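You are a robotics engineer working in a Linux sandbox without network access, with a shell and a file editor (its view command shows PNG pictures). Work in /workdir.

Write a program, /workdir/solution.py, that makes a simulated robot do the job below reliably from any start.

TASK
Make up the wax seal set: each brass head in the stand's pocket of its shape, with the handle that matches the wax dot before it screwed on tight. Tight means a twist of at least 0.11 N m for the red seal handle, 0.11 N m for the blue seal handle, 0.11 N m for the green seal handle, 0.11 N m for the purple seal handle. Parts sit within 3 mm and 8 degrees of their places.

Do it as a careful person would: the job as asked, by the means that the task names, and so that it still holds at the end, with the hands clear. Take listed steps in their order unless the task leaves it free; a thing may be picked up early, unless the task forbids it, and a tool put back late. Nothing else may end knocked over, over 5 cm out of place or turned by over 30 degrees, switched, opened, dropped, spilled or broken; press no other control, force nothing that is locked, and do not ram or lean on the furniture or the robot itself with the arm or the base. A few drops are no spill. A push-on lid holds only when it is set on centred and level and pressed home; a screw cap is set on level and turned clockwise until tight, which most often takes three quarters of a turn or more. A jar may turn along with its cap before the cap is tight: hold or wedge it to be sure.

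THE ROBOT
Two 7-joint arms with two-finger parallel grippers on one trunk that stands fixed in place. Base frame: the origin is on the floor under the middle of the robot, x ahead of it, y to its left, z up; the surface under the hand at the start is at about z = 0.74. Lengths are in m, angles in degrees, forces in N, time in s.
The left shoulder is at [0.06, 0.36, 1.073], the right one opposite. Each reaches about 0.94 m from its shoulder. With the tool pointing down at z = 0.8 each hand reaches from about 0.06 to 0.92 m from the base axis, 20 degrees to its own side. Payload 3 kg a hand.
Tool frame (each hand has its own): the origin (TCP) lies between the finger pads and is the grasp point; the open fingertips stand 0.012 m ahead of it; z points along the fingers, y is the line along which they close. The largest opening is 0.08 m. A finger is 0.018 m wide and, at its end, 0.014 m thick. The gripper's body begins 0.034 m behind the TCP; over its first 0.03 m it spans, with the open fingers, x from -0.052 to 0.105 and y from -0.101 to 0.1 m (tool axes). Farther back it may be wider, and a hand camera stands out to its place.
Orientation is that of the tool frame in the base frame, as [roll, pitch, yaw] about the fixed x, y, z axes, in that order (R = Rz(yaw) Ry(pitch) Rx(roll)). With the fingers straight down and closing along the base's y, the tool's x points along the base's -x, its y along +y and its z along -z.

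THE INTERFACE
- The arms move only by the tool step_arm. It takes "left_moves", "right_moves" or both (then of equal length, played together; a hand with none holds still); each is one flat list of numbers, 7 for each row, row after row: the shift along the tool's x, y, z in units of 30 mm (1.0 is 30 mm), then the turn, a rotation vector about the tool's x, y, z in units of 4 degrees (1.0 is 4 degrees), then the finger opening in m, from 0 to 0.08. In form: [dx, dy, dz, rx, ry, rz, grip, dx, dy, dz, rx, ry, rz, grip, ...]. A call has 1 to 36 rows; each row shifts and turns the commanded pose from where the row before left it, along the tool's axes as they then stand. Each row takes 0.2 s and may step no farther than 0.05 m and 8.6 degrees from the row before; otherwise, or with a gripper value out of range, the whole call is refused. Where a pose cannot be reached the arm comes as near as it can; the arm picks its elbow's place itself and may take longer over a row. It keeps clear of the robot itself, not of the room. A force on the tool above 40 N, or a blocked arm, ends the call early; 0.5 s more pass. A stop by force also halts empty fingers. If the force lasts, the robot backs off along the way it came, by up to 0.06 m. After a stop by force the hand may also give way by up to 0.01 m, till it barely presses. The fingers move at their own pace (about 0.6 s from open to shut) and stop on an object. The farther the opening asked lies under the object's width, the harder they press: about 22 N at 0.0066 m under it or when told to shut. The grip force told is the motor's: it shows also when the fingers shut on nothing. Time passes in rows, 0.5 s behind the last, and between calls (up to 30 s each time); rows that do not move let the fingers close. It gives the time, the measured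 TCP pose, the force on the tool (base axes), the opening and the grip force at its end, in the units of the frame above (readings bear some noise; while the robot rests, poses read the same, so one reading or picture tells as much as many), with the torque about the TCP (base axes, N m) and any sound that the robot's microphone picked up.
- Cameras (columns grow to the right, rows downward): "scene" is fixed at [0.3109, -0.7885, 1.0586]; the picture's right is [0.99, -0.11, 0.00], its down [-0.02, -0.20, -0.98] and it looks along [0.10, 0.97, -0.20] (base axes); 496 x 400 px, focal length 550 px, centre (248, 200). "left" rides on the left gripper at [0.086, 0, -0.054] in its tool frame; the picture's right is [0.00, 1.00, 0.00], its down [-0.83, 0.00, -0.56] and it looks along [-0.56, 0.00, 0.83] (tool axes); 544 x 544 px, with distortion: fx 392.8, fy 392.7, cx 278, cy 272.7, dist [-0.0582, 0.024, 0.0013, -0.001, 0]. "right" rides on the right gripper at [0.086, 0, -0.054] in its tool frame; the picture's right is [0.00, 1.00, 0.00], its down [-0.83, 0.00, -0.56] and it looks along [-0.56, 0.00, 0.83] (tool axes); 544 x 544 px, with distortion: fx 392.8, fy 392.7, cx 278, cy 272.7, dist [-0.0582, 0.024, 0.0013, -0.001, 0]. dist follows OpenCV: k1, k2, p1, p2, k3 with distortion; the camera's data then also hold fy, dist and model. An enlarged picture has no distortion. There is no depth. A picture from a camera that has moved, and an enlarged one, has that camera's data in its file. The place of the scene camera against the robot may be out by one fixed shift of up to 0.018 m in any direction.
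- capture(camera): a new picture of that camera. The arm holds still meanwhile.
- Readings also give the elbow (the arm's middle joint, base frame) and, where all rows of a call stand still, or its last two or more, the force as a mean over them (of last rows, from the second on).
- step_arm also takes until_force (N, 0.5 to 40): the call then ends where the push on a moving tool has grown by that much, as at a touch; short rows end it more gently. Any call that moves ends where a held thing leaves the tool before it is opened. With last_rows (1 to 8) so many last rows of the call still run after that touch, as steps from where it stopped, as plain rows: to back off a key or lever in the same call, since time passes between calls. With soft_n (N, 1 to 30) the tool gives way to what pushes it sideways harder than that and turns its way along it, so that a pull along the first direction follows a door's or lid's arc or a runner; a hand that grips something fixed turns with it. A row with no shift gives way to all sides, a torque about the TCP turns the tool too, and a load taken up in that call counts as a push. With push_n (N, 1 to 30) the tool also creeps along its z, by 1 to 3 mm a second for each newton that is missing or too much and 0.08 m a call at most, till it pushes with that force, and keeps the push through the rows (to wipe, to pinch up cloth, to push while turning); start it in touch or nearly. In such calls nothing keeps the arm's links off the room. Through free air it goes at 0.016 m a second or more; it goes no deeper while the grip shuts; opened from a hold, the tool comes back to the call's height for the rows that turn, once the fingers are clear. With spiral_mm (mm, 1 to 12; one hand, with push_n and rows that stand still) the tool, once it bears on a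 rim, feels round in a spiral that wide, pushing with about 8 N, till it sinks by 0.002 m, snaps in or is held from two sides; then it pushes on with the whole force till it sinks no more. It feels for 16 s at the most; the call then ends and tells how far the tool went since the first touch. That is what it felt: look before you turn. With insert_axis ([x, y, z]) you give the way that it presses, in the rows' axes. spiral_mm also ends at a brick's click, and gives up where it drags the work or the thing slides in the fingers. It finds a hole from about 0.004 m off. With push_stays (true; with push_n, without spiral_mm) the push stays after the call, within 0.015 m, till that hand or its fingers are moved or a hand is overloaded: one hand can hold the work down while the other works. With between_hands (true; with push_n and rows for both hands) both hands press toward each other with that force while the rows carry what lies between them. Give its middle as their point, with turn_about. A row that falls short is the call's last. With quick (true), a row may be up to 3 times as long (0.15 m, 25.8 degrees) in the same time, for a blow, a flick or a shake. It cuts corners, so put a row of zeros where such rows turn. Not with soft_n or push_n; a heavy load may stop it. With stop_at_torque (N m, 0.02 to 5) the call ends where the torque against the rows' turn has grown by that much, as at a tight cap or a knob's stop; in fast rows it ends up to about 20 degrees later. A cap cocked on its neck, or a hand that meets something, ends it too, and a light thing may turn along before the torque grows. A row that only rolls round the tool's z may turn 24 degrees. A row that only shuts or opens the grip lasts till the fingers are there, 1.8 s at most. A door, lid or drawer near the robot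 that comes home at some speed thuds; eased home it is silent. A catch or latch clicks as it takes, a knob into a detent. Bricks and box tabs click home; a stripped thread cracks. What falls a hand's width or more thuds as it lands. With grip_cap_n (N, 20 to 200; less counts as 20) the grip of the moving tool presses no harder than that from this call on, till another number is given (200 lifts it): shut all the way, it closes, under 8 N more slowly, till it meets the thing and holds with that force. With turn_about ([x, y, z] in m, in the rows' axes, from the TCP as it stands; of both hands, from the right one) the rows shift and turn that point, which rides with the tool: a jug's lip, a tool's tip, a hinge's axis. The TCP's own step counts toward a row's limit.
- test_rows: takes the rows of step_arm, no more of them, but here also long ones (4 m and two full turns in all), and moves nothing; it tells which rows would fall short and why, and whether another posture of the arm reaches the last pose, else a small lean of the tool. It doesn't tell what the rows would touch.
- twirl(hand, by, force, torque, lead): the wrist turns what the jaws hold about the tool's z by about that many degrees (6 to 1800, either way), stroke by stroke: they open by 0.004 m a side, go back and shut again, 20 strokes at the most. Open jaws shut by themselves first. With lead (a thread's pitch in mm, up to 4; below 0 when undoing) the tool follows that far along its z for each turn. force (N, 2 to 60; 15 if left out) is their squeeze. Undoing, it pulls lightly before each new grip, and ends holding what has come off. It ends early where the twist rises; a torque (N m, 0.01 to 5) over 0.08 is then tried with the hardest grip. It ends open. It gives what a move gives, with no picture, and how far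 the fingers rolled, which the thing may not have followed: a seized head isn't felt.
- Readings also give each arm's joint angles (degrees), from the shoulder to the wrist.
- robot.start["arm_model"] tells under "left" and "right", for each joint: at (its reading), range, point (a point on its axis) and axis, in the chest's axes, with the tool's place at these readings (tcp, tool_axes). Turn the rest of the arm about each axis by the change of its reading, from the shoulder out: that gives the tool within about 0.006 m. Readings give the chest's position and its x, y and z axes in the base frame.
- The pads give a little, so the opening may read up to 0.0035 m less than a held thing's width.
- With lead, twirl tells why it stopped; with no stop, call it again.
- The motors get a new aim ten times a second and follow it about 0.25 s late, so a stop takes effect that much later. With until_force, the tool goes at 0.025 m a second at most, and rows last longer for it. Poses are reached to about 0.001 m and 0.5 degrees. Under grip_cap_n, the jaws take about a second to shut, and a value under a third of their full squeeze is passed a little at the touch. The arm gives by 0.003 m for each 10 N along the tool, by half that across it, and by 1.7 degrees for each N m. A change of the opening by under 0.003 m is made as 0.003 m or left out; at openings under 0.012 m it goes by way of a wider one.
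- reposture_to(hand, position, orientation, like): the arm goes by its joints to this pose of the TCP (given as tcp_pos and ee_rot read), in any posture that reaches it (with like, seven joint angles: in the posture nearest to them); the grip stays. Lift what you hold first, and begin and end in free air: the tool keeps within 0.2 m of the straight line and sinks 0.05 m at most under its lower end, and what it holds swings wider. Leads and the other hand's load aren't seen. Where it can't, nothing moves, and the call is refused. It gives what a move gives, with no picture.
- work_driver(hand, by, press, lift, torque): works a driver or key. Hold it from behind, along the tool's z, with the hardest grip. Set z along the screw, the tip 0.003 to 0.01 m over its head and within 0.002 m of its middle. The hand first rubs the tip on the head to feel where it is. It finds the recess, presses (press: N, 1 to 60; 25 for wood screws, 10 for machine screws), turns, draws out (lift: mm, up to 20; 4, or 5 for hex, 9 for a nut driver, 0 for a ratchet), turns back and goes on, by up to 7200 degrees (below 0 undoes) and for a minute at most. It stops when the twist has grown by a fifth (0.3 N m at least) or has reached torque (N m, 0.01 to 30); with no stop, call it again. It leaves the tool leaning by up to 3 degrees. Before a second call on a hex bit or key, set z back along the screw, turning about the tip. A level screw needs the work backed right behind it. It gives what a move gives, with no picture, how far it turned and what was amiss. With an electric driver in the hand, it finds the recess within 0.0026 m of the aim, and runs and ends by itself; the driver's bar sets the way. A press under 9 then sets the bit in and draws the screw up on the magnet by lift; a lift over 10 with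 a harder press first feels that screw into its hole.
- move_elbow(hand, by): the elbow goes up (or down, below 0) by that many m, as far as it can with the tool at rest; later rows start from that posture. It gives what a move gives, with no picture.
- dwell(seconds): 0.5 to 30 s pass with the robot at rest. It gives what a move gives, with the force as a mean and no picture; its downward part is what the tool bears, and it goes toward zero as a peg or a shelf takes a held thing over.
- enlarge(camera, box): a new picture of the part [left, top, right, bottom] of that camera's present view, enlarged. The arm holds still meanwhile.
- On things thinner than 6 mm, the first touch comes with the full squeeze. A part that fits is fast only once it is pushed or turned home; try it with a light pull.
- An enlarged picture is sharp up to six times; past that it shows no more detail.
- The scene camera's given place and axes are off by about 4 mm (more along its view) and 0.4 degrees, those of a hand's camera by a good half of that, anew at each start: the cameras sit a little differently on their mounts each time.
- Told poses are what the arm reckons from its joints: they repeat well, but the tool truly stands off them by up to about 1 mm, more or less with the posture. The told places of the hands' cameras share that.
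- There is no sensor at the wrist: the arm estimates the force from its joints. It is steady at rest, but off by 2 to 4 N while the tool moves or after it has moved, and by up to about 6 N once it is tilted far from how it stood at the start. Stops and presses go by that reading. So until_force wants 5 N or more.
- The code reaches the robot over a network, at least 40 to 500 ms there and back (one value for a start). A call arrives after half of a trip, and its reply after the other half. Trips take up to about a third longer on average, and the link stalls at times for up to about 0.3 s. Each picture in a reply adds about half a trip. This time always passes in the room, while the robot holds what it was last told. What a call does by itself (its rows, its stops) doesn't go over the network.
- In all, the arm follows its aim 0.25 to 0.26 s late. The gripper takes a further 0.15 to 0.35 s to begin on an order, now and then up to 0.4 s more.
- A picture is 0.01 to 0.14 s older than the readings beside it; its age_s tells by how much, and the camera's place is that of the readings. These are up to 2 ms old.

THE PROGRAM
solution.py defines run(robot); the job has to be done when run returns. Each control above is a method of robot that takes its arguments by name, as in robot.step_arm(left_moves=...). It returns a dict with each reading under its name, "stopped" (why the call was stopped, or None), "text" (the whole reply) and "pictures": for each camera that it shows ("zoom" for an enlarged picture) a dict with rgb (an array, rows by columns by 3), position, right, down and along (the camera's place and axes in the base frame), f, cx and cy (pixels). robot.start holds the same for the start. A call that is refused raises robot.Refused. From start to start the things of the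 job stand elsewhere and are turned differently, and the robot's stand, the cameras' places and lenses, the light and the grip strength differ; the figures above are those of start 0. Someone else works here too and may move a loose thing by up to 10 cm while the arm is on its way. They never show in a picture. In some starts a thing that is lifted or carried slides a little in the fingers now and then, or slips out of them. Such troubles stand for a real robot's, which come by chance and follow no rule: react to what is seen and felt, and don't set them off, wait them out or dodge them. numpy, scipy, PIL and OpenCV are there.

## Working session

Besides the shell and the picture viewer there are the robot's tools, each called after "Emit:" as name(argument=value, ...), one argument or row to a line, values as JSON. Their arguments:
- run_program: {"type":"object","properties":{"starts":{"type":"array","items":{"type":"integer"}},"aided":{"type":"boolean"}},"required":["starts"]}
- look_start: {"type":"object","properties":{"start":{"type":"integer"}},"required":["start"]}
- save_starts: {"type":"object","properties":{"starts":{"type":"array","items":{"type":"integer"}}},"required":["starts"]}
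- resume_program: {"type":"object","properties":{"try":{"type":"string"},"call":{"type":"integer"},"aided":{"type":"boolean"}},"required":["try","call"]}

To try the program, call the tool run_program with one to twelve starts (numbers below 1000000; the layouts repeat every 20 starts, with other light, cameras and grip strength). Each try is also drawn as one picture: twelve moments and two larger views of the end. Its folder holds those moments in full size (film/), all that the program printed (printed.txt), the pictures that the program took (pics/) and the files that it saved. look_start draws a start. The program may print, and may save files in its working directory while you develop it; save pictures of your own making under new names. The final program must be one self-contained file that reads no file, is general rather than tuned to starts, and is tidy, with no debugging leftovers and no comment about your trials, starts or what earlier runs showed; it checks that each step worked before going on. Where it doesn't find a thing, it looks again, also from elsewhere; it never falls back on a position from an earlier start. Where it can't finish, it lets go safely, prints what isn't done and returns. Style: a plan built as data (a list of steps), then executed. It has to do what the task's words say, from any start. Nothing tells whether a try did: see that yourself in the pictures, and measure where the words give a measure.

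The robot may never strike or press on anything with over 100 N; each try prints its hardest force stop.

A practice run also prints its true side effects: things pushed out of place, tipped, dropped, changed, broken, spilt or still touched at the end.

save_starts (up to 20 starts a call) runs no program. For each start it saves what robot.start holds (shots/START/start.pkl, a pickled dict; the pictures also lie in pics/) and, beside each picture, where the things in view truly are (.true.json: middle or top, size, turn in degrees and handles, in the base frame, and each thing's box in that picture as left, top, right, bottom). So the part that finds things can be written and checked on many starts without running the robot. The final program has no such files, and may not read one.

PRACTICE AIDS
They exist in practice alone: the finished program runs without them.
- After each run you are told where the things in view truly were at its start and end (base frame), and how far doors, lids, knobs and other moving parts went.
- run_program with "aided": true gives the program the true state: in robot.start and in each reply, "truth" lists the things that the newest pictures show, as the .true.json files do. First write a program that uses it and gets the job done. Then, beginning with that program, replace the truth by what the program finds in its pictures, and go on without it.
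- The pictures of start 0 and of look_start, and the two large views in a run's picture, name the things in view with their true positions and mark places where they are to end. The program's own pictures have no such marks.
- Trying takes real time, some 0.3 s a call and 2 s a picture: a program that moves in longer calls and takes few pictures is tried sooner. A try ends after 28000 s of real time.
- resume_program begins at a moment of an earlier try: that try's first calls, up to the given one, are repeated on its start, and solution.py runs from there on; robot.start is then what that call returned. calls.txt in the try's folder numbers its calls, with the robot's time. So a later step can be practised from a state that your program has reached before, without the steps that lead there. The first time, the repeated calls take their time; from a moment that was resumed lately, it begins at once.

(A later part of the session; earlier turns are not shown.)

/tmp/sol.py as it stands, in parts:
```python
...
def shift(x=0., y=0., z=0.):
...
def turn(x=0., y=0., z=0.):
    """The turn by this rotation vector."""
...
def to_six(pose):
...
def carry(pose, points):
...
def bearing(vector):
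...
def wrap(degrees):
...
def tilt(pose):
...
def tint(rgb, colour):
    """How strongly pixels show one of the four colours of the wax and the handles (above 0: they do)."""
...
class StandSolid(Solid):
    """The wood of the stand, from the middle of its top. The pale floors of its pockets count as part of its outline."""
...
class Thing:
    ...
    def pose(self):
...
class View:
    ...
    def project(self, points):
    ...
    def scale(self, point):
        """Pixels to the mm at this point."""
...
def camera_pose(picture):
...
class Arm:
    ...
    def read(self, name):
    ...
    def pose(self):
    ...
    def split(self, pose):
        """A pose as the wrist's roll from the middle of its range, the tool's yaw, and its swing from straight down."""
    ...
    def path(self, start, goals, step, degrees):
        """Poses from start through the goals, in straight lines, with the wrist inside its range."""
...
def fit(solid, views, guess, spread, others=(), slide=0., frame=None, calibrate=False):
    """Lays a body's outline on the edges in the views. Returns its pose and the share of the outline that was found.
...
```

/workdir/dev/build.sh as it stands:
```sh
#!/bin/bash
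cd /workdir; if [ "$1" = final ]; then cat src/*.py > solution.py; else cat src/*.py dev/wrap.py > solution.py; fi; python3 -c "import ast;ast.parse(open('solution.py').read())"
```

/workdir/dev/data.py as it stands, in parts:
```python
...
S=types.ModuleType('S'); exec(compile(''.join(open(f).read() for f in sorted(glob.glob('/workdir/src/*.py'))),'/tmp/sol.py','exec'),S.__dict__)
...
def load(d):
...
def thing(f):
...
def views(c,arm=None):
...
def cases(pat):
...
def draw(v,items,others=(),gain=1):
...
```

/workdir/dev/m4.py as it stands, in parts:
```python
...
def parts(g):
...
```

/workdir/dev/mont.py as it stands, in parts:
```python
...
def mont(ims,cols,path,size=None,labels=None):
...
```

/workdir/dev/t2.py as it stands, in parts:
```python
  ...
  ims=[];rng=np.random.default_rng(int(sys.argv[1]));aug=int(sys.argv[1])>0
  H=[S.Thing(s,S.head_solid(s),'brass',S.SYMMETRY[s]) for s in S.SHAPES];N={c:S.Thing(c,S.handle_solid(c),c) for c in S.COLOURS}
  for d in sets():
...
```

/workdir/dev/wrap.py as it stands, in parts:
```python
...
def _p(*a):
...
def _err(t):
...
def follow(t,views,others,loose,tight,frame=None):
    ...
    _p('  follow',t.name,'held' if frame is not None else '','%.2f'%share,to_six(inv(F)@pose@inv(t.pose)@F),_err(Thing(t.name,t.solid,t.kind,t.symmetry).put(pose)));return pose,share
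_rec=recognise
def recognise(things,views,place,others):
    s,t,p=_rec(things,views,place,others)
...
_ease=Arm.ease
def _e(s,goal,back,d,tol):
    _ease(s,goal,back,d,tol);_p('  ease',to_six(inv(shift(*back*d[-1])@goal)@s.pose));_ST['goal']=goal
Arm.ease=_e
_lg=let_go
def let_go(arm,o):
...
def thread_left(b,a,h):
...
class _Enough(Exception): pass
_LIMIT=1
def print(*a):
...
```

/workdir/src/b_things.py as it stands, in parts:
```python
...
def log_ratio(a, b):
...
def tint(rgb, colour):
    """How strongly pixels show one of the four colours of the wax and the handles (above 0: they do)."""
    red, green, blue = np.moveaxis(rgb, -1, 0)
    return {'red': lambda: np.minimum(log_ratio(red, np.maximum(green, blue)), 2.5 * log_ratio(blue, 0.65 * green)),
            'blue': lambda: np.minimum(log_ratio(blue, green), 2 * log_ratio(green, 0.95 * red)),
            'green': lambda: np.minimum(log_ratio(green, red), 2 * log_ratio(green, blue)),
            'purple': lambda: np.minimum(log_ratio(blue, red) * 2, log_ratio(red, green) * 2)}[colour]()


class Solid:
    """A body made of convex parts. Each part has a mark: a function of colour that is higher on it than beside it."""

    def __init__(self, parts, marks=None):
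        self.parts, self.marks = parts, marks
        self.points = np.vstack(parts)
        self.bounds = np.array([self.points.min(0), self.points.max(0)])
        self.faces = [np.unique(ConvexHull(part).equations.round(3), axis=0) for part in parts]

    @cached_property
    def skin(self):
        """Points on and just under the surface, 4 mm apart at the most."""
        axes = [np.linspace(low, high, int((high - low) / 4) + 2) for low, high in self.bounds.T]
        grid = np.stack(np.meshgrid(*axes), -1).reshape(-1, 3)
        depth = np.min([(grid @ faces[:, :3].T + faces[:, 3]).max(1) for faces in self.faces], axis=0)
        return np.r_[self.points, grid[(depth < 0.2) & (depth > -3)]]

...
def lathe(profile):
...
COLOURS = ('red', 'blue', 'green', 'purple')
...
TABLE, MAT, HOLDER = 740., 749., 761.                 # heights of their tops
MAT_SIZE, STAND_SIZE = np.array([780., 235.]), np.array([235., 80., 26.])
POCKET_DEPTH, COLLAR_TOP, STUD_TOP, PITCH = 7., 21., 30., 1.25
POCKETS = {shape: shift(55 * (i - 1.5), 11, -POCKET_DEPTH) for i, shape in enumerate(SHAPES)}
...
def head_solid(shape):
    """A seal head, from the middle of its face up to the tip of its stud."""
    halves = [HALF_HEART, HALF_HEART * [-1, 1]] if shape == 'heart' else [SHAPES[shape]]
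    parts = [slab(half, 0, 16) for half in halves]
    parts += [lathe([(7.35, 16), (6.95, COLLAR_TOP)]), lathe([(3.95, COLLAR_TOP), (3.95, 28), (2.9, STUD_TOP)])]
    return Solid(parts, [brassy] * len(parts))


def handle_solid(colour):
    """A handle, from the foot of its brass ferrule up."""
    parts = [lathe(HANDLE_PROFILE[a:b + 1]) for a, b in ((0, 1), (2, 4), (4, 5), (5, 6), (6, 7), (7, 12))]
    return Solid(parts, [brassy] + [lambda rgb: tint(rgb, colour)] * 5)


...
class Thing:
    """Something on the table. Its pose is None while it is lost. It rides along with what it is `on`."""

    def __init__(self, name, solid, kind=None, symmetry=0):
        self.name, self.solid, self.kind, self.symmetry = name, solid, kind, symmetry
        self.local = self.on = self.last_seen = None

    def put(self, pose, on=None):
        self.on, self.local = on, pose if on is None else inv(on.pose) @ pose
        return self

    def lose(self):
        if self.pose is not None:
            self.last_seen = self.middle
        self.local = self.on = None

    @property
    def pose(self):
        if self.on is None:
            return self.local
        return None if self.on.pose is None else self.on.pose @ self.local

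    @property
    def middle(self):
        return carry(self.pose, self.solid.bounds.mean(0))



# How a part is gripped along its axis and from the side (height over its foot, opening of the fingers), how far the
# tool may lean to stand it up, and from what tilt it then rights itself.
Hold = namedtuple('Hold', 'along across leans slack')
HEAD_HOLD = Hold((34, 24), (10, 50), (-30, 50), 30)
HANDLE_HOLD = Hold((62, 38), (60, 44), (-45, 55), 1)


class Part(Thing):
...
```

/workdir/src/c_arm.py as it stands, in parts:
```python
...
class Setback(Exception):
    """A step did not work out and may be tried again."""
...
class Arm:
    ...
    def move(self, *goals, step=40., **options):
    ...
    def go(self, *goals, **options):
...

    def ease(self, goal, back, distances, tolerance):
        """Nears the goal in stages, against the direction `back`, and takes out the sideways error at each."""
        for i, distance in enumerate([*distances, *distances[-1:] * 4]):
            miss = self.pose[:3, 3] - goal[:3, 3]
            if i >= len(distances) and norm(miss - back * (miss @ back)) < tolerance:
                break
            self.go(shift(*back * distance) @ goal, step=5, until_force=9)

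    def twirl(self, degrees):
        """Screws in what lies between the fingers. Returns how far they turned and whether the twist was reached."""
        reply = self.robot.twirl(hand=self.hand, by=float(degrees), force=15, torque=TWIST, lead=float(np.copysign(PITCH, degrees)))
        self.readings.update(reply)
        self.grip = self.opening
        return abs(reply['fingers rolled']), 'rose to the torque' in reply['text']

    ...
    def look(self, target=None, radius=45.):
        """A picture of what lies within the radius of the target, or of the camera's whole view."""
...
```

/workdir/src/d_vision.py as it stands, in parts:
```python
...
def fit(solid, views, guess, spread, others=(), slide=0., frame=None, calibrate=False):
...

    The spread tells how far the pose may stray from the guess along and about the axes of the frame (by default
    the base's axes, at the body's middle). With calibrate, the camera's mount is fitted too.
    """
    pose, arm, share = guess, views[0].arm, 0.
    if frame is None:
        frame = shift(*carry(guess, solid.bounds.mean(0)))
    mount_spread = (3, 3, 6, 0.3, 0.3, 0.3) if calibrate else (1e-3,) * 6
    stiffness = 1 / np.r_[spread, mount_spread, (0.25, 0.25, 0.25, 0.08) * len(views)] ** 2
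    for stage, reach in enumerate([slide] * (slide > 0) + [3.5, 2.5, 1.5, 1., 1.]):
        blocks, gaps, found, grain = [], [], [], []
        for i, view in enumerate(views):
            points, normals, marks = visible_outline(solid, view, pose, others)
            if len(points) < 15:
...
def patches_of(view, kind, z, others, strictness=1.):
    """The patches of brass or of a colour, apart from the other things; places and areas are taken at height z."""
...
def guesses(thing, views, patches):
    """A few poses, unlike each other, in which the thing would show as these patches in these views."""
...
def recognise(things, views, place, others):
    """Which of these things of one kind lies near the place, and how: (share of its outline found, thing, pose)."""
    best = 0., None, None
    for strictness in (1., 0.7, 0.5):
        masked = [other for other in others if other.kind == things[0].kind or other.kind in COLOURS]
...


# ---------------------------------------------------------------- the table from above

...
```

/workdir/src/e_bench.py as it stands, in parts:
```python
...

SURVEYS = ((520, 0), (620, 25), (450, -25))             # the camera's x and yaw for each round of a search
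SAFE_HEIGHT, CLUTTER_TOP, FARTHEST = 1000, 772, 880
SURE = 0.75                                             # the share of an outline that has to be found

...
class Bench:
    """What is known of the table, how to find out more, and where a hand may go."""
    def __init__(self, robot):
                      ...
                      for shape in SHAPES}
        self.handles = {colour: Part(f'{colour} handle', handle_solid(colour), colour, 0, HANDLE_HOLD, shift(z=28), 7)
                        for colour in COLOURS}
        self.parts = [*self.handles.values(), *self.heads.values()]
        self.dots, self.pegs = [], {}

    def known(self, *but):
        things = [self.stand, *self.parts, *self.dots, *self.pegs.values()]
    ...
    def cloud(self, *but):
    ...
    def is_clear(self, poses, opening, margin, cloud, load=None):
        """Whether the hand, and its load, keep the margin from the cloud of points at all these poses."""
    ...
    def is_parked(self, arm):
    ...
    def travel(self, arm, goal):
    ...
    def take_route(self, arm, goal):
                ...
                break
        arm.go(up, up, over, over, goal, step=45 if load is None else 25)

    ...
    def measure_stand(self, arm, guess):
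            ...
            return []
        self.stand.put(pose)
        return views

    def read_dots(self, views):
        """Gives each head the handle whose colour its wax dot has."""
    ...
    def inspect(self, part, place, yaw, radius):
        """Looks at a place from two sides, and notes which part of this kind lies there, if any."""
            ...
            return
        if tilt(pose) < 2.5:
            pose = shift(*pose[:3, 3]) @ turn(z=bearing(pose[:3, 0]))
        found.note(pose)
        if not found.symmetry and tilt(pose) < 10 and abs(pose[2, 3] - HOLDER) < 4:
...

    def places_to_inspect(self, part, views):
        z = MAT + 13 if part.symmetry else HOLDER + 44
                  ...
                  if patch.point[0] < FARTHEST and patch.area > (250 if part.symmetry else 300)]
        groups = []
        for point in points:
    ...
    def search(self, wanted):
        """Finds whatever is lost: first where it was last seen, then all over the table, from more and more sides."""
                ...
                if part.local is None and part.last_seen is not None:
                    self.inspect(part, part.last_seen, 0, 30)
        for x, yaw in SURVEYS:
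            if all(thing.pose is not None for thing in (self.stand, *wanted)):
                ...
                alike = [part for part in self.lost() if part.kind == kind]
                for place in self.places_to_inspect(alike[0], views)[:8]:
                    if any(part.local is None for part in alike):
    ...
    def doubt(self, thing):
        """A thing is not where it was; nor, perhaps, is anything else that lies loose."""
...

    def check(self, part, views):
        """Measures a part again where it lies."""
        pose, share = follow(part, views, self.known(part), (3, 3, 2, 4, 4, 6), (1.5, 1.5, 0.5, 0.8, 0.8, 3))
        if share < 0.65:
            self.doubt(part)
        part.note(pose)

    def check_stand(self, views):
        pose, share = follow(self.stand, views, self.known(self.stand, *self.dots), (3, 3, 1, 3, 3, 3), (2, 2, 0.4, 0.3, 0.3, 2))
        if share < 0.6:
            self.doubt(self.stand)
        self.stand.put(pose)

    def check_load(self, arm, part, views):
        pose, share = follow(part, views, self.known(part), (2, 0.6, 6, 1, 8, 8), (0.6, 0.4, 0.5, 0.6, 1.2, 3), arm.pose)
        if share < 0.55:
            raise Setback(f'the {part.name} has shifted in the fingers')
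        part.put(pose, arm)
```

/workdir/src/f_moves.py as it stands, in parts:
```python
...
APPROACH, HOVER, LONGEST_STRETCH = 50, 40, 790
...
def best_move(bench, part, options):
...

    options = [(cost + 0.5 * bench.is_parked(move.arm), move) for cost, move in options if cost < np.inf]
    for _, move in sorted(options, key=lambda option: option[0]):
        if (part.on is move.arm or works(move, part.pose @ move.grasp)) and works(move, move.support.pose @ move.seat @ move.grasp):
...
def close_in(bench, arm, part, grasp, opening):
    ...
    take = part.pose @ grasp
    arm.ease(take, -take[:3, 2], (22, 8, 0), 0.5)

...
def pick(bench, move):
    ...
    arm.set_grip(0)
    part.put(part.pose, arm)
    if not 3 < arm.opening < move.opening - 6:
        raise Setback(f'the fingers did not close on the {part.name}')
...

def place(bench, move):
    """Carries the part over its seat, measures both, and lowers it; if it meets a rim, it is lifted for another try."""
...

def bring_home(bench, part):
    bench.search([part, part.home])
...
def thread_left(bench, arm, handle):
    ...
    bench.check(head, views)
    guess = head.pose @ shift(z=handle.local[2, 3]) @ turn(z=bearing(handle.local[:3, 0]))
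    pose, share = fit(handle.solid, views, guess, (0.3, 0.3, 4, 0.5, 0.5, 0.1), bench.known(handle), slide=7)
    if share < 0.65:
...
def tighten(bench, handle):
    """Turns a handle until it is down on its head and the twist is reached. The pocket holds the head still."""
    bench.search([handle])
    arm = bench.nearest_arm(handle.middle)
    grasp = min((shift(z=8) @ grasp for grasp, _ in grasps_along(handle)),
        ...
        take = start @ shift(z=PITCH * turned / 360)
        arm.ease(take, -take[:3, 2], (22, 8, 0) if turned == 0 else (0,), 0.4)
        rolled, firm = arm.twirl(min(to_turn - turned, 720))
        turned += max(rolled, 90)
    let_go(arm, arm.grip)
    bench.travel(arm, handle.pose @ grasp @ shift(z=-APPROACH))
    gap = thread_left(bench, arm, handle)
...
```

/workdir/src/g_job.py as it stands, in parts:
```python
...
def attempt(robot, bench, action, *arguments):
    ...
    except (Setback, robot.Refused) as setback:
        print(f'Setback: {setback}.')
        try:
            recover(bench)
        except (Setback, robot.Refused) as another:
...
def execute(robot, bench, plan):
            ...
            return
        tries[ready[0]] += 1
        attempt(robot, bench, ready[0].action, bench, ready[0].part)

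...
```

View /workdir/v/a.png

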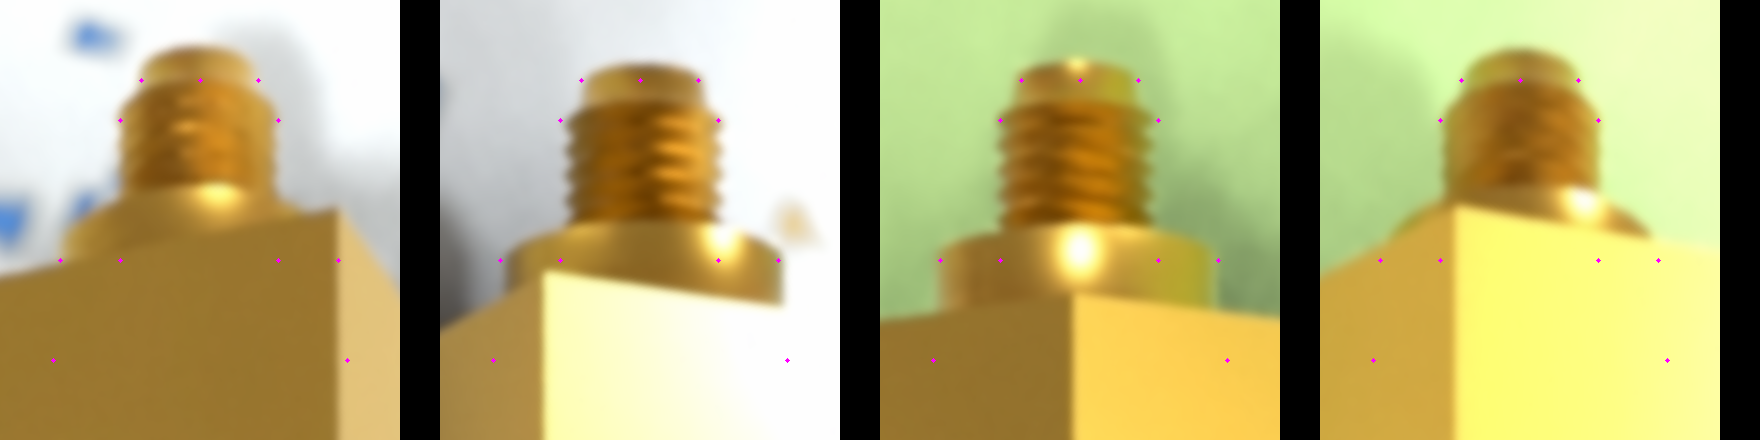

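```bash
cd /workdir/dev && cat > t15.py <<'E'
from data import *
C=cases('015*');ims=[]
for c in C:
    if c['fn']=='recognise' and c['run'][-2:]=='12' and c['call'] in (40,44):
        t=thing((c['out'][1],None,c['out'][2]));O=[thing(o) for o in c['others']]
        for v in views(c):
            im=draw(v,[(t.solid,c['out'][2]),(t.solid,S.shift(z=761-t.pose[2,3])@t.pose)],O,1.3);m=v.project(t.middle).astype(int);r=min(int(42*v.scale(t.middle)),272);m=np.clip(m,r,544-r)
            ims.append(cv2.resize(im[m[1]-r:m[1]+r,m[0]-r:m[0]+r],(450,450),interpolation=cv2.INTER_CUBIC))
mont(ims,4,'../v/a.png',450)
E
python3 t15.py
```

```text
(no output)
```

View /workdir/v/a.png

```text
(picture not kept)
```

```bash
cd /workdir/dev && cat > t16.py <<'E'
from data import *
def pose(r,h):
    P=S.shift(*np.array(r[h+'_tcp_pos'])*1e3);P[:3,:3]=S.Rotation.from_euler('xyz',r[h+'_ee_rot'],degrees=True).as_matrix();return P
for run in ('015_start12','015_start30'):
    log=pickle.load(open(f'/workdir/runs/{run}/log.pkl','rb'));st=log[0][2];K={h:S.inv(pose(st,h))@S.camera_pose(st['pictures'][h]) for h in('left','right')};o=[]
    for i,(n,k,r) in enumerate(log[:70]):
        if n=='enlarge':
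            h=k['camera'];p=r['pictures']['zoom'];d=S.to_six(S.inv(pose(prev,h))@S.camera_pose(p)@S.inv(K[h]));o.append('%d:%.1f/%.1f(%.2f)'%(i,S.norm(d[:3]),S.norm(d[3:]),p.get('age_s',-1)))
        elif 'left_tcp_pos' in r: prev=r
    print(' '.join(o))
    print([l for l in open(f'/workdir/runs/{run}/calls.txt').read().split('\n')[36:44]])
C=cases('015*');ref={}
for c in C:
    key=c['run'],c['views'][0][1]
    if c['fn']=='calib': V=views(c);S.fit(S.StandSolid(),V,c['guess'],(6,6,.7,4,4,4),slide=12,calibrate=True);ref[key]=V[0].arm;print(key,S.to_six(V[0].arm.mount))
    if c['fn']=='recognise' and c['out'][1] and 'handle' in c['out'][1]:
        t=thing((c['out'][1],None,c['out'][2]));V=views(c,ref[key]);O=[thing(o) for o in c['others']]
        print(c['call'],t.name,[S.fit(t.solid,v,t.pose,(3,3,3,3,3,3),O)[0][:3,3] for v in (V,V[:1],V[1:])],V[0].tool[2,3])
E
OMP_NUM_THREADS=1 python3 t16.py
```

```text
3:0.1/0.0(0.05) 5:0.3/0.1(0.03) 8:0.2/0.1(0.04) 10:0.3/0.1(0.06) 12:0.4/0.1(0.03) 14:0.3/0.1(0.05) 16:0.3/0.0(0.04) 18:0.4/0.1(0.04) 21:0.3/0.2(0.03) 23:0.4/0.1(0.04) 25:0.3/0.2(0.04) 27:0.5/0.2(0.03) 30:0.2/0.1(0.03) 32:0.1/0.1(0.05) 34:0.2/0.2(0.05) 36:0.1/0.1(0.03) 38:0.1/0.1(0.03) 40:0.2/0.1(0.05) 42:0.3/0.1(0.05) 44:0.2/0.1(0.05) 47:0.3/0.0(0.04) 49:0.3/0.1(0.04) 51:0.1/0.1(0.05) 53:0.2/0.1(0.04) 55:0.3/0.1(0.03) 57:0.5/0.1(0.03) 59:0.3/0.1(0.04) 61:0.2/0.1(0.06) 65:0.3/0.0(0.03)
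['37 95.8 s step_arm', '38 96.0 s enlarge', '39 100.3 s step_arm', '40 100.5 s enlarge', '41 105.1 s step_arm', '42 105.3 s enlarge', '43 109.5 s step_arm', '44 109.8 s enlarge']
3:0.3/0.1(0.02) 5:0.3/0.0(0.03) 8:0.4/0.1(0.04) 10:0.8/0.2(0.04) 12:0.3/0.1(0.04) 14:0.5/0.0(0.03) 16:0.7/0.1(0.04) 18:0.2/0.1(0.04) 21:0.3/0.1(0.03) 23:0.3/0.1(0.04) 25:0.5/0.1(0.02) 27:0.2/0.1(0.04) 30:0.2/0.1(0.03) 32:0.1/0.1(0.04) 34:0.2/0.1(0.03) 36:0.2/0.1(0.03) 38:0.4/0.1(0.03) 40:0.3/0.1(0.03) 42:0.1/0.1(0.05) 44:0.3/0.1(0.04) 46:0.3/0.1(0.04) 48:0.2/0.1(0.02) 50:0.4/0.1(0.04) 52:0.2/0.1(0.02) 55:0.5/0.1(0.05) 57:0.3/0.0(0.02) 59:0.6/0.1(0.04) 61:0.4/0.1(0.05) 63:0.7/0.0(0.04) 65:0.2/0.1(0.04) 67:0.5/0.1(0.03) 69:0.4/0.1(0.05)
['37 94.4 s step_arm', '38 94.5 s enlarge', '39 98.7 s step_arm', '40 98.9 s enlarge', '41 103.5 s step_arm', '42 103.6 s enlarge', '43 107.8 s step_arm', '44 108.0 s enlarge']
('015_start12', 'left') [-0.24  2.91 -5.03 -0.09 -0.12  0.18]
('015_start12', 'right') [ 0.01  1.87  1.24  0.12  0.11 -0.22]
32 red handle [array([ 546.97, -148.91,  761.14]), array([ 548.18, -149.2 ,  759.27]), array([ 547.12, -148.45,  760.8 ])] 934.4
36 blue handle [array([ 487.71, -217.69,  760.79]), array([ 488.36, -218.55,  758.95]), array([ 487.49, -218.2 ,  762.82])] 934.4
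40 green handle [array([ 551.33, -212.82,  761.8 ]), array([ 552.06, -213.73,  759.12]), array([ 552.08, -211.7 ,  759.87])] 935.9
44 purple handle [array([ 482.59, -153.87,  763.33]), array([ 481.8 , -153.46,  764.6 ]), array([ 482.82, -153.73,  762.92])] 934.6
('015_start30', 'left') [ 0.14  0.94 -2.5   0.01  0.02  0.54]
('015_start30', 'right') [ 0.34  2.16 -1.84  0.02 -0.06 -0.41]
32 red handle [array([ 485.09, -224.3 ,  771.49]), array([ 482.95, -222.05,  776.69]), array([ 486.74, -221.05,  766.14])] 935.3000000000001
36 red handle [array([ 642.1, -202.3,  760.8]), array([ 643.07, -203.29,  758.15]), array([ 642.44, -201.41,  759.24])] 934.6
40 blue handle [array([ 576.78, -264.96,  760.9 ]), array([ 577.47, -265.91,  759.02]), array([ 576.29, -265.59,  762.94])] 934.9
44 green handle [array([ 640.84, -266.31,  760.83]), array([ 641.8 , -267.21,  758.38]), array([ 641.31, -265.33,  758.62])] 935.6
48 purple handle [array([ 577.73, -201.36,  761.47]), array([ 577.26, -200.95,  762.21]), array([ 577.99, -201.19,  760.85])] 934.6999999999999
```

```bash
cd /workdir && head -10 runs/015_start30/trace.txt | cut -c1-170; cd dev; cat > t17.py <<'E'
from data import *
ims=[]
for run in('015_start12','015_start30'):
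    log=pickle.load(open(f'/workdir/runs/{run}/log.pkl','rb'));import os
    pics=sorted(glob.glob(f'/workdir/runs/{run}/pics/*_zoom.png'),key=lambda f:int(os.path.basename(f).split('_')[0]))
    for f in pics[:2]:
        rgb=cv2.GaussianBlur(cv2.imread(f)[...,::-1].astype(np.float32),(0,0),.9);im=rgb.astype(np.uint8);t=S.tint(rgb,'red');im[t>.15]=(0,255,255);im[t>.3]=(0,255,0);ims.append(im)
mont(ims,4,'../v/a.png',450)
E
python3 t17.py
```

```text
  18   40 calib 0.91 [ 0.31  1.18 -2.69  0.05 -0.    0.43] [592.81   1.75 774.48   0.06   0.09 -91.27]
  27   66 calib 0.87 [ 0.18  2.62 -2.09  0.11 -0.03 -0.43] [593.1    1.51 774.86   0.01  -0.09 -90.63]
  32   80 inspect [ 471. -280.  805.] 0.21 ('red handle', 'tilt 42.5 z 768.8', 'true-err [-162.2  -46.6   -2.3] yaw 0 tilt 0')
  36   90 inspect [ 648. -202.  805.] 0.92 ('red handle', 'tilt 0.2 z 761.2', 'true-err [-0.1 -0.3  0.4] yaw 0 tilt 0')
  40   99 inspect [ 580. -268.  805.] 0.92 ('blue handle', 'tilt 0.3 z 761.3', 'true-err [-0.4  0.1  0.5] yaw 0 tilt 0')
  44  108 inspect [ 646. -269.  805.] 0.90 ('green handle', 'tilt 0.2 z 761.2', 'true-err [ 0.7 -0.2  0.4] yaw 0 tilt 0')
  48  117 inspect [ 581. -201.  805.] 0.92 ('purple handle', 'tilt 0.2 z 761.9', 'true-err [-0.4 -0.3  1.1] yaw 0 tilt 0')
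  52  126 inspect [ 557. -203.  762.] 0.00 None
  57  139 inspect [672.  48. 762.] 0.98 ('heart head', 'tilt 0.1 z 749.3', 'true-err [0.3 0.5 0.3] yaw -1 tilt 0')
  61  150 inspect [511.  84. 762.] 0.96 ('oval head', 'tilt 0.3 z 748.8', 'true-err [ 0.3  0.3 -0.2] yaw -1 tilt 0')
```

View /workdir/v/a.png

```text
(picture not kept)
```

```bash
cd /workdir
python3 - <<'E'
def edit(p,*pairs):
    s=open(p).read()
    for a,b in pairs:
        if isinstance(a,tuple):
            i=s.index(a[0]);j=s.index(a[1],i) if a[1] else len(s);s=s[:i]+b+s[j:]
        else:
            assert s.count(a)==1,(p,a,s.count(a));s=s.replace(a,b)
    open(p,'w').write(s)
open('dev/edit.py','w').write('''def edit(p,*pairs):
    p='/workdir/'+p;s=open(p).read()
    for a,b in pairs:
        if isinstance(a,tuple):
            i=s.index(a[0]);j=s.index(a[1],i) if a[1] else len(s);s=s[:i]+b+s[j:]
        else:
            assert s.count(a)==1,(p,a,s.count(a));s=s.replace(a,b)
    open(p,'w').write(s)
''')
edit('src/b_things.py',
("np.minimum(log_ratio(red, np.maximum(green, blue)), 2.5 * log_ratio(blue, 0.65 * green))","np.minimum(0.6 * log_ratio(red, np.maximum(green, blue)), 2.5 * log_ratio(blue, 0.65 * green))"),
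('''    """A body made of convex parts. Each part has a mark: a function of colour that is higher on it than beside it."""

    def __init__(self, parts, marks=None):
        self.parts, self.marks = parts, marks
''','''    """A body made of convex parts. Each part has a mark: a function of colour that is higher on it than beside it.

    The roughness is how far the true outline may lie off the model's.
    """

    def __init__(self, parts, marks=None, roughness=0.08):
        self.parts, self.marks, self.roughness = parts, marks, roughness
'''),
("7., 21., 30., 1.25","7., 21.5, 29.5, 1.25"),
("lathe([(7.35, 16), (6.95, COLLAR_TOP)])","lathe([(7.2, 16), (6.95, COLLAR_TOP)])"),
("[lambda rgb: tint(rgb, colour)] * 5)","[lambda rgb: tint(rgb, colour)] * 5, roughness=0.3)"),
('''        if self.pose is not None:
            self.last_seen = self.middle
''','''        if self.pose is not None:
            self.last_seen = self.pose
'''),
("HEAD_HOLD = Hold((34, 24),","HEAD_HOLD = Hold((29.4, 28),"),
(("    @property\n    def at_home",None),'''    @property
    def at_home(self):
        if self.pose is None or self.home.pose is None or self.on not in (None, self.home):
            return False
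        off = inv(self.home.pose @ self.seat) @ self.pose
        askew = abs(wrap(bearing(off[:3, 0]) * self.symmetry)) / max(self.symmetry, 1)
        return norm(off[:2, 3]) < 2.8 and -self.travel - 3 < off[2, 3] < 3 and tilt(off) < 6 and askew < 9

    def note(self, pose):
        """Takes this as its pose, set true on whatever it stands on."""
        if self.put(pose).at_home:
            local = inv(self.home.pose) @ pose
            place = (0, 0, local[2, 3]) if self.travel else (*local[:2, 3], self.seat[2, 3])
            self.put(self.home.pose @ shift(*place) @ turn(z=bearing(local[:3, 0])), self.home)
        elif tilt(pose) < 2.5:
            for height in TABLE, MAT, HOLDER:
                if abs(pose[2, 3] - height) < 4:
                    self.put(shift(*self.middle[:2], height) @ turn(z=bearing(pose[:3, 0])))
'''))
edit('src/c_arm.py',
(("    def ease(","    def twirl"),'''    def ease(self, goal, back, tolerance, tip=(0, 0, 0)):
        """Brings a point of the tool to its goal with care, coming from the direction `back`.

        The joints overshoot small steps, so what is amiss is taken out a third at a time, and by shifts alone.
        """
        self.go(shift(*back * 14) @ goal, step=5, until_force=9)
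        stages = [14, 9, 6, 3.5, 1.5, 0] + [4, 2, 0] * 3
        for distance, then in zip(stages, stages[1:]):
            miss = carry(goal, tip) + back * distance - carry(self.pose, tip)
            along = back * (miss @ back)
            if distance == 0 and norm(miss - along) < tolerance and norm(along) < 0.6:
                break
            correction = 0.35 * ((miss - along) * (norm(miss - along) > 0.8 * tolerance) + along)
            self.go(shift(*correction + back * (then - distance)) @ self.pose, until_force=9)

'''))
edit('src/d_vision.py',
("(0.25, 0.25, 0.25, 0.08) * len(views)","(0.25, 0.25, 0.25, solid.roughness) * len(views)"),
(("    best = 0., None, None\n","# ---------------------------------------------------------------- the table"),'''    def candidates():
        yield [(thing, thing.last_seen) for thing in things
               if thing.last_seen is not None and norm((thing.last_seen[:3, 3] - place)[:2]) < 15]
        masked = [other for other in others if other.kind == things[0].kind or other.kind in COLOURS]
        for strictness in (1., 0.7, 0.5):
            patches = [patches_of(view, things[0].kind, place[2], masked, strictness) for view in views]
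            if all(patches):
                patches = [min(found, key=lambda patch: norm(patch.point - place)) for found in patches]
                yield [(thing, guess) for thing in things for guess in guesses(thing, views, patches)]

    best = 0., None, None
    for batch in candidates():
        for thing, guess in batch:
            rest = [other for other in others if other is not thing]
            pose, share = fit(thing.solid, views, guess, (3, 3, 3, 10, 10, 10), rest, slide=3)
            if 0.4 < share < 0.85:
                pose, share = fit(thing.solid, views, pose, (3, 3, 3, 10, 10, 10), rest)
            best = max(best, (share, thing, pose), key=lambda result: result[0])
        if best[0] > 0.85:
            break
    return best


'''))
edit('src/e_bench.py',
("SURVEYS = ((520, 0), (620, 25), (450, -25))             # the camera's x and yaw for each round of a search",
 "SURVEYS = ((520, 0, 1.), (620, 25, 0.8), (450, -25, 0.6))   # the camera's x and yaw, and how strictly colours are taken"),
("SURE = 0.75                                             #","SURE = 0.75                                                 #"),
("shift(z=28), 7)","shift(z=28.3), 7)"),
("        self.dots, self.pegs = [], {}\n","        self.dots, self.pegs = [], {}\n        self.setbacks, self.chance = 0, np.random.default_rng(0)\n"),
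("arm.go(up, up, over, over, goal, step=","arm.go(up, up, over, over, goal, goal, goal, step="),
("        self.stand.put(pose)\n        return views\n","        self.note_stand(pose)\n        return views\n"),
("    def read_dots(",'''    def note_stand(self, pose):
        """The stand lies flat on the mat, unless it hangs over the edge so far that it tips."""
        flat = shift(*pose[:2, 3], MAT + STAND_SIZE[2]) @ turn(z=bearing(pose[:3, 0]))
        self.stand.put(flat if tilt(pose) < 1.2 and abs(pose[2, 3] - flat[2, 3]) < 2 else pose)

    def read_dots('''),
('''        if tilt(pose) < 2.5:
            pose = shift(*pose[:3, 3]) @ turn(z=bearing(pose[:3, 0]))
''',''),
(("    def places_to_inspect","        groups = []"),'''    def places_to_inspect(self, part, views, strictness):
        z, others = MAT + 13 if part.symmetry else HOLDER + 44, self.known(self.stand, *self.pegs.values())
        points = [patch.point for view in views for patch in patches_of(view, part.kind, z, others, strictness)
                  if patch.point[0] < FARTHEST and patch.area > 250]
'''),
("self.inspect(part, part.last_seen, 0, 30)","self.inspect(part, carry(part.last_seen, part.solid.bounds.mean(0)), 0, 30)"),
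("for x, yaw in SURVEYS:","for x, yaw, strictness in SURVEYS:"),
("self.places_to_inspect(alike[0], views)","self.places_to_inspect(alike[0], views, strictness)"),
(("    def check(self",None),'''    def check(self, part, views):
        """Measures a part again where it lies."""
        pose, share = fit(part.solid, views, part.pose, (2, 2, 0.5, 0.4, 0.4, 3), self.known(part), slide=5)
        if share < 0.65 or norm(pose[:3, 3] - part.pose[:3, 3]) > 4:
            self.doubt(part)
        part.note(pose)

    def check_stand(self, views):
        others = self.known(self.stand, *self.dots)
        pose, share = follow(self.stand, views, others, (3, 3, 1.5, 2, 2, 3), (2, 2, 0.5, 0.35, 0.35, 2))
        if share < 0.7:
            self.doubt(self.stand)
        self.note_stand(pose)

    def check_load(self, arm, part, views):
        pose, share = follow(part, views, self.known(part), (1.5, 0.6, 6, 1, 6, 8), (0.6, 0.5, 0.5, 0.6, 0.8, 3), arm.pose)
        if share < 0.6:
            raise Setback(f'the {part.name} has shifted in the fingers')
        part.put(pose, arm)
'''))
edit('src/f_moves.py',
("    options = [(cost + 0.5 * bench.is_parked(move.arm), move) for cost, move in options if cost < np.inf]\n",
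 "    variety = min(bench.setbacks, 2)\n    options = [(cost + 0.5 * bench.is_parked(move.arm) + variety * bench.chance.random(), move)\n               for cost, move in options if cost < np.inf]\n"),
("arm.ease(take, -take[:3, 2], (22, 8, 0), 0.5)","arm.ease(take, -take[:3, 2], 0.6)"),
("    part.put(part.pose, arm)\n    if not 3","    part.put(part.pose, arm).tight = False\n    if not 3"),
(("def place(","def bring_home"),'''def line_up(bench, move):
    """With the part held over its seat, measures both. Returns the tool's pose with the part seated."""
    part, arm, support = move.part, move.arm, move.support
    views = [arm.look(), arm.look((part.middle + (support.pose @ move.seat)[:3, 3]) / 2, part.radius + 25)]
    bench.check_load(arm, part, views)
    if support is not bench.mat:
        bench.check_stand(views)
    if isinstance(support, Part):
        bench.check(support, views)
        if not support.at_home:
            raise Setback(f'the {support.name} is out of its pocket')
    goal = support.pose @ move.seat @ inv(part.local)
    if support is not bench.mat and not bench.is_clear([goal], move.opening, 0, bench.cloud(part)):
        raise Setback(f'the {part.name} has turned in the fingers')
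    return goal


def lower(bench, move, aside):
    """Lowers the part onto its seat, aiming aside along the tool's x. Returns how far short of it the part stopped."""
    goal, up = line_up(bench, move) @ shift(x=aside), move.support.pose[:3, 2]
    clear = 2 + (POCKET_DEPTH if move.support is bench.stand else 1.5)
    move.arm.ease(shift(*up * clear) @ goal, up, 2 if move.support is bench.mat else 0.3, move.part.local[:3, 3])
    way = (move.arm.pose[:3, 3] - goal[:3, 3]) @ up
    move.arm.move(shift(*-up * (way + 0.2)) @ move.arm.pose, step=2, until_force=7)
    return (move.arm.pose[:3, 3] - goal[:3, 3]) @ up


def place(bench, move):
    """Carries the part over its seat and lowers it. A head that meets the rim of its pocket is lifted for a new try."""
    part, arm, support = move.part, move.arm, move.support
    bench.travel(arm, support.pose @ shift(z=HOVER) @ move.seat @ inv(part.local))
    for aside in 0, 0, 0.8, -0.8:
        short = lower(bench, move, aside)
        if support is not bench.stand or short < POCKET_DEPTH / 2:
            break
        arm.go(*[shift(z=HOVER - short) @ arm.pose] * 3, step=8)
    else:
        raise Setback(f'the {part.name} would not go into its pocket')
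    part.note(part.pose)
    let_go(arm, move.opening)
    if support is bench.mat:
        part.lose()
    elif support is bench.stand:
        views = [arm.look(), arm.look(part.middle, part.radius + 15)]
        bench.check_stand(views)
        bench.check(part, views)
    else:
        thread_left(bench, arm, part)


'''),
("    guess = head.pose @ shift(z=handle.local[2, 3]) @ turn(z=bearing(handle.local[:3, 0]))\n    pose, share = fit(handle.solid, views, guess,","    pose, share = fit(handle.solid, views, handle.pose,"),
("    bench.search([handle])\n","    bench.search([handle, handle.home])\n    handle.note(handle.pose)\n"),
('''        arm.ease(take, -take[:3, 2], (22, 8, 0) if turned == 0 else (0,), 0.4)
''','''        if turned == 0:
            arm.ease(take, -take[:3, 2], 0.4)
        else:
            arm.go(take, until_force=9)
'''),
("    let_go(arm, arm.grip)\n","    handle.put(handle.pose @ shift(z=-min(PITCH * turned / 360, handle.local[2, 3] - COLLAR_TOP)), handle.home)\n    let_go(arm, arm.grip)\n"))
edit('src/g_job.py',
("        print(f'Setback: {setback}.')\n","        print(f'Setback: {setback}.')\n        bench.setbacks += 1\n"),
("        tries[ready[0]] += 1\n","        bench.setbacks = tries[ready[0]]\n        tries[ready[0]] += 1\n"),
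("        print(f'Setback: {setback}.')\n        bench.setbacks += 1\n","        print(f'Setback: {setback}.')\n"))
edit('dev/wrap.py',
("def _e(s,goal,back,d,tol):\n    _ease(s,goal,back,d,tol);_p('  ease',to_six(inv(shift(*back*d[-1])@goal)@s.pose));_ST['goal']=goal\n",
 "def _e(s,goal,back,tol,tip=(0,0,0)):\n    n=len(_ST['R'].log);_ease(s,goal,back,tol,tip);_p('  ease',len(_ST['R'].log)-n,to_six(shift(*np.negative(tip))@inv(goal)@s.pose@shift(*tip)));_ST['goal']=goal\n"),
("_rec=recognise\n","""_ck=Bench.check
def _c(s,t,v):
    P=t.pose;F=shift(*t.middle)
    try: _ck(s,t,v)
    finally: _p('  check',t.name,'%.2f'%_SH[0],t.pose is not None and to_six(inv(F)@t.pose@inv(P)@F),_err(t),'home' if t.at_home else '')
Bench.check=_c
_rec=recognise
"""),
("_LIMIT=1","_LIMIT=2"))
E
sed -i 's/self.setbacks, self.chance = 0/self.retries, self.chance = 0/' src/e_bench.py; sed -i 's/bench.setbacks/bench.retries/' src/f_moves.py src/g_job.py; dev/build.sh && cd dev && sed -i 's/H=\[S.Thing/H=[S.Thing/' t2.py && OMP_NUM_THREADS=1 timeout 550 python3 t2.py 0
```

```text
t0 3,2 0.93 0.95 red 0.95 blu 0.91 gre 0.95 pur 0.95 squ 0.74 hea 0.88 hex 0.85 ova 0.93
t1 0,4 0.94 0.97 red 0.96 blu 0.97 gre 0.95 pur 0.96 squ 0.97 hea 0.96 hex 0.96 ova 0.97
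22 2,1 0.96 0.95 red 0.97 blu 0.92 gre 0.93 pur 0.95 squ 0.98 hea 0.97 hex 0.99 ova 0.99
24 1,3 0.97 0.91 red 0.97 blu 0.92 gre 0.95 pur 0.95 squ 0.98 hea 0.98 hex 0.97 ova 0.95
25 2,4 0.98 0.96 red 0.96 blu 0.94 gre 0.96 pur 0.94 squ 0.99 hea 0.99 hex 0.89 ova 0.94
26 3,4 0.97 0.98 red 0.95 blu 0.93 gre 0.94 pur 0.93 squ 0.98 hea 0.91 hex 0.98 ova 0.98
29 2,3 0.95 0.90 red 0.96 blu 0.92 gre 0.95 pur 0.95 squ 0.94 hea 0.97 hex 1.00 ova 0.98
31 2,1 0.92 0.94 red 0.71 blu 0.68 gre 0.65 pur 0.53 squ 0.91 hea 0.96 hex 0.96 ova 0.66
33 3,2 0.94 0.97 red 0.95 blu 0.96 gre 0.95 pur 0.96 squ 0.95 hea 0.98 hex 0.98 ova 0.99
35 2,3 0.93 0.92 red 0.96 blu 0.89 gre 0.94 pur 0.96 squ 0.96 hea 0.95 hex 0.98 ova 0.97
37 2,1 0.96 0.96 red 0.96 blu 0.94 gre 0.93 pur 0.93 squ 0.99 hea 0.97 hex 0.98 ova 0.96
38 2,3 0.98 0.98 red 0.95 blu 0.95 gre 0.95 pur 0.95 squ 0.99 hea 0.99 hex 0.99 ova 0.96
```

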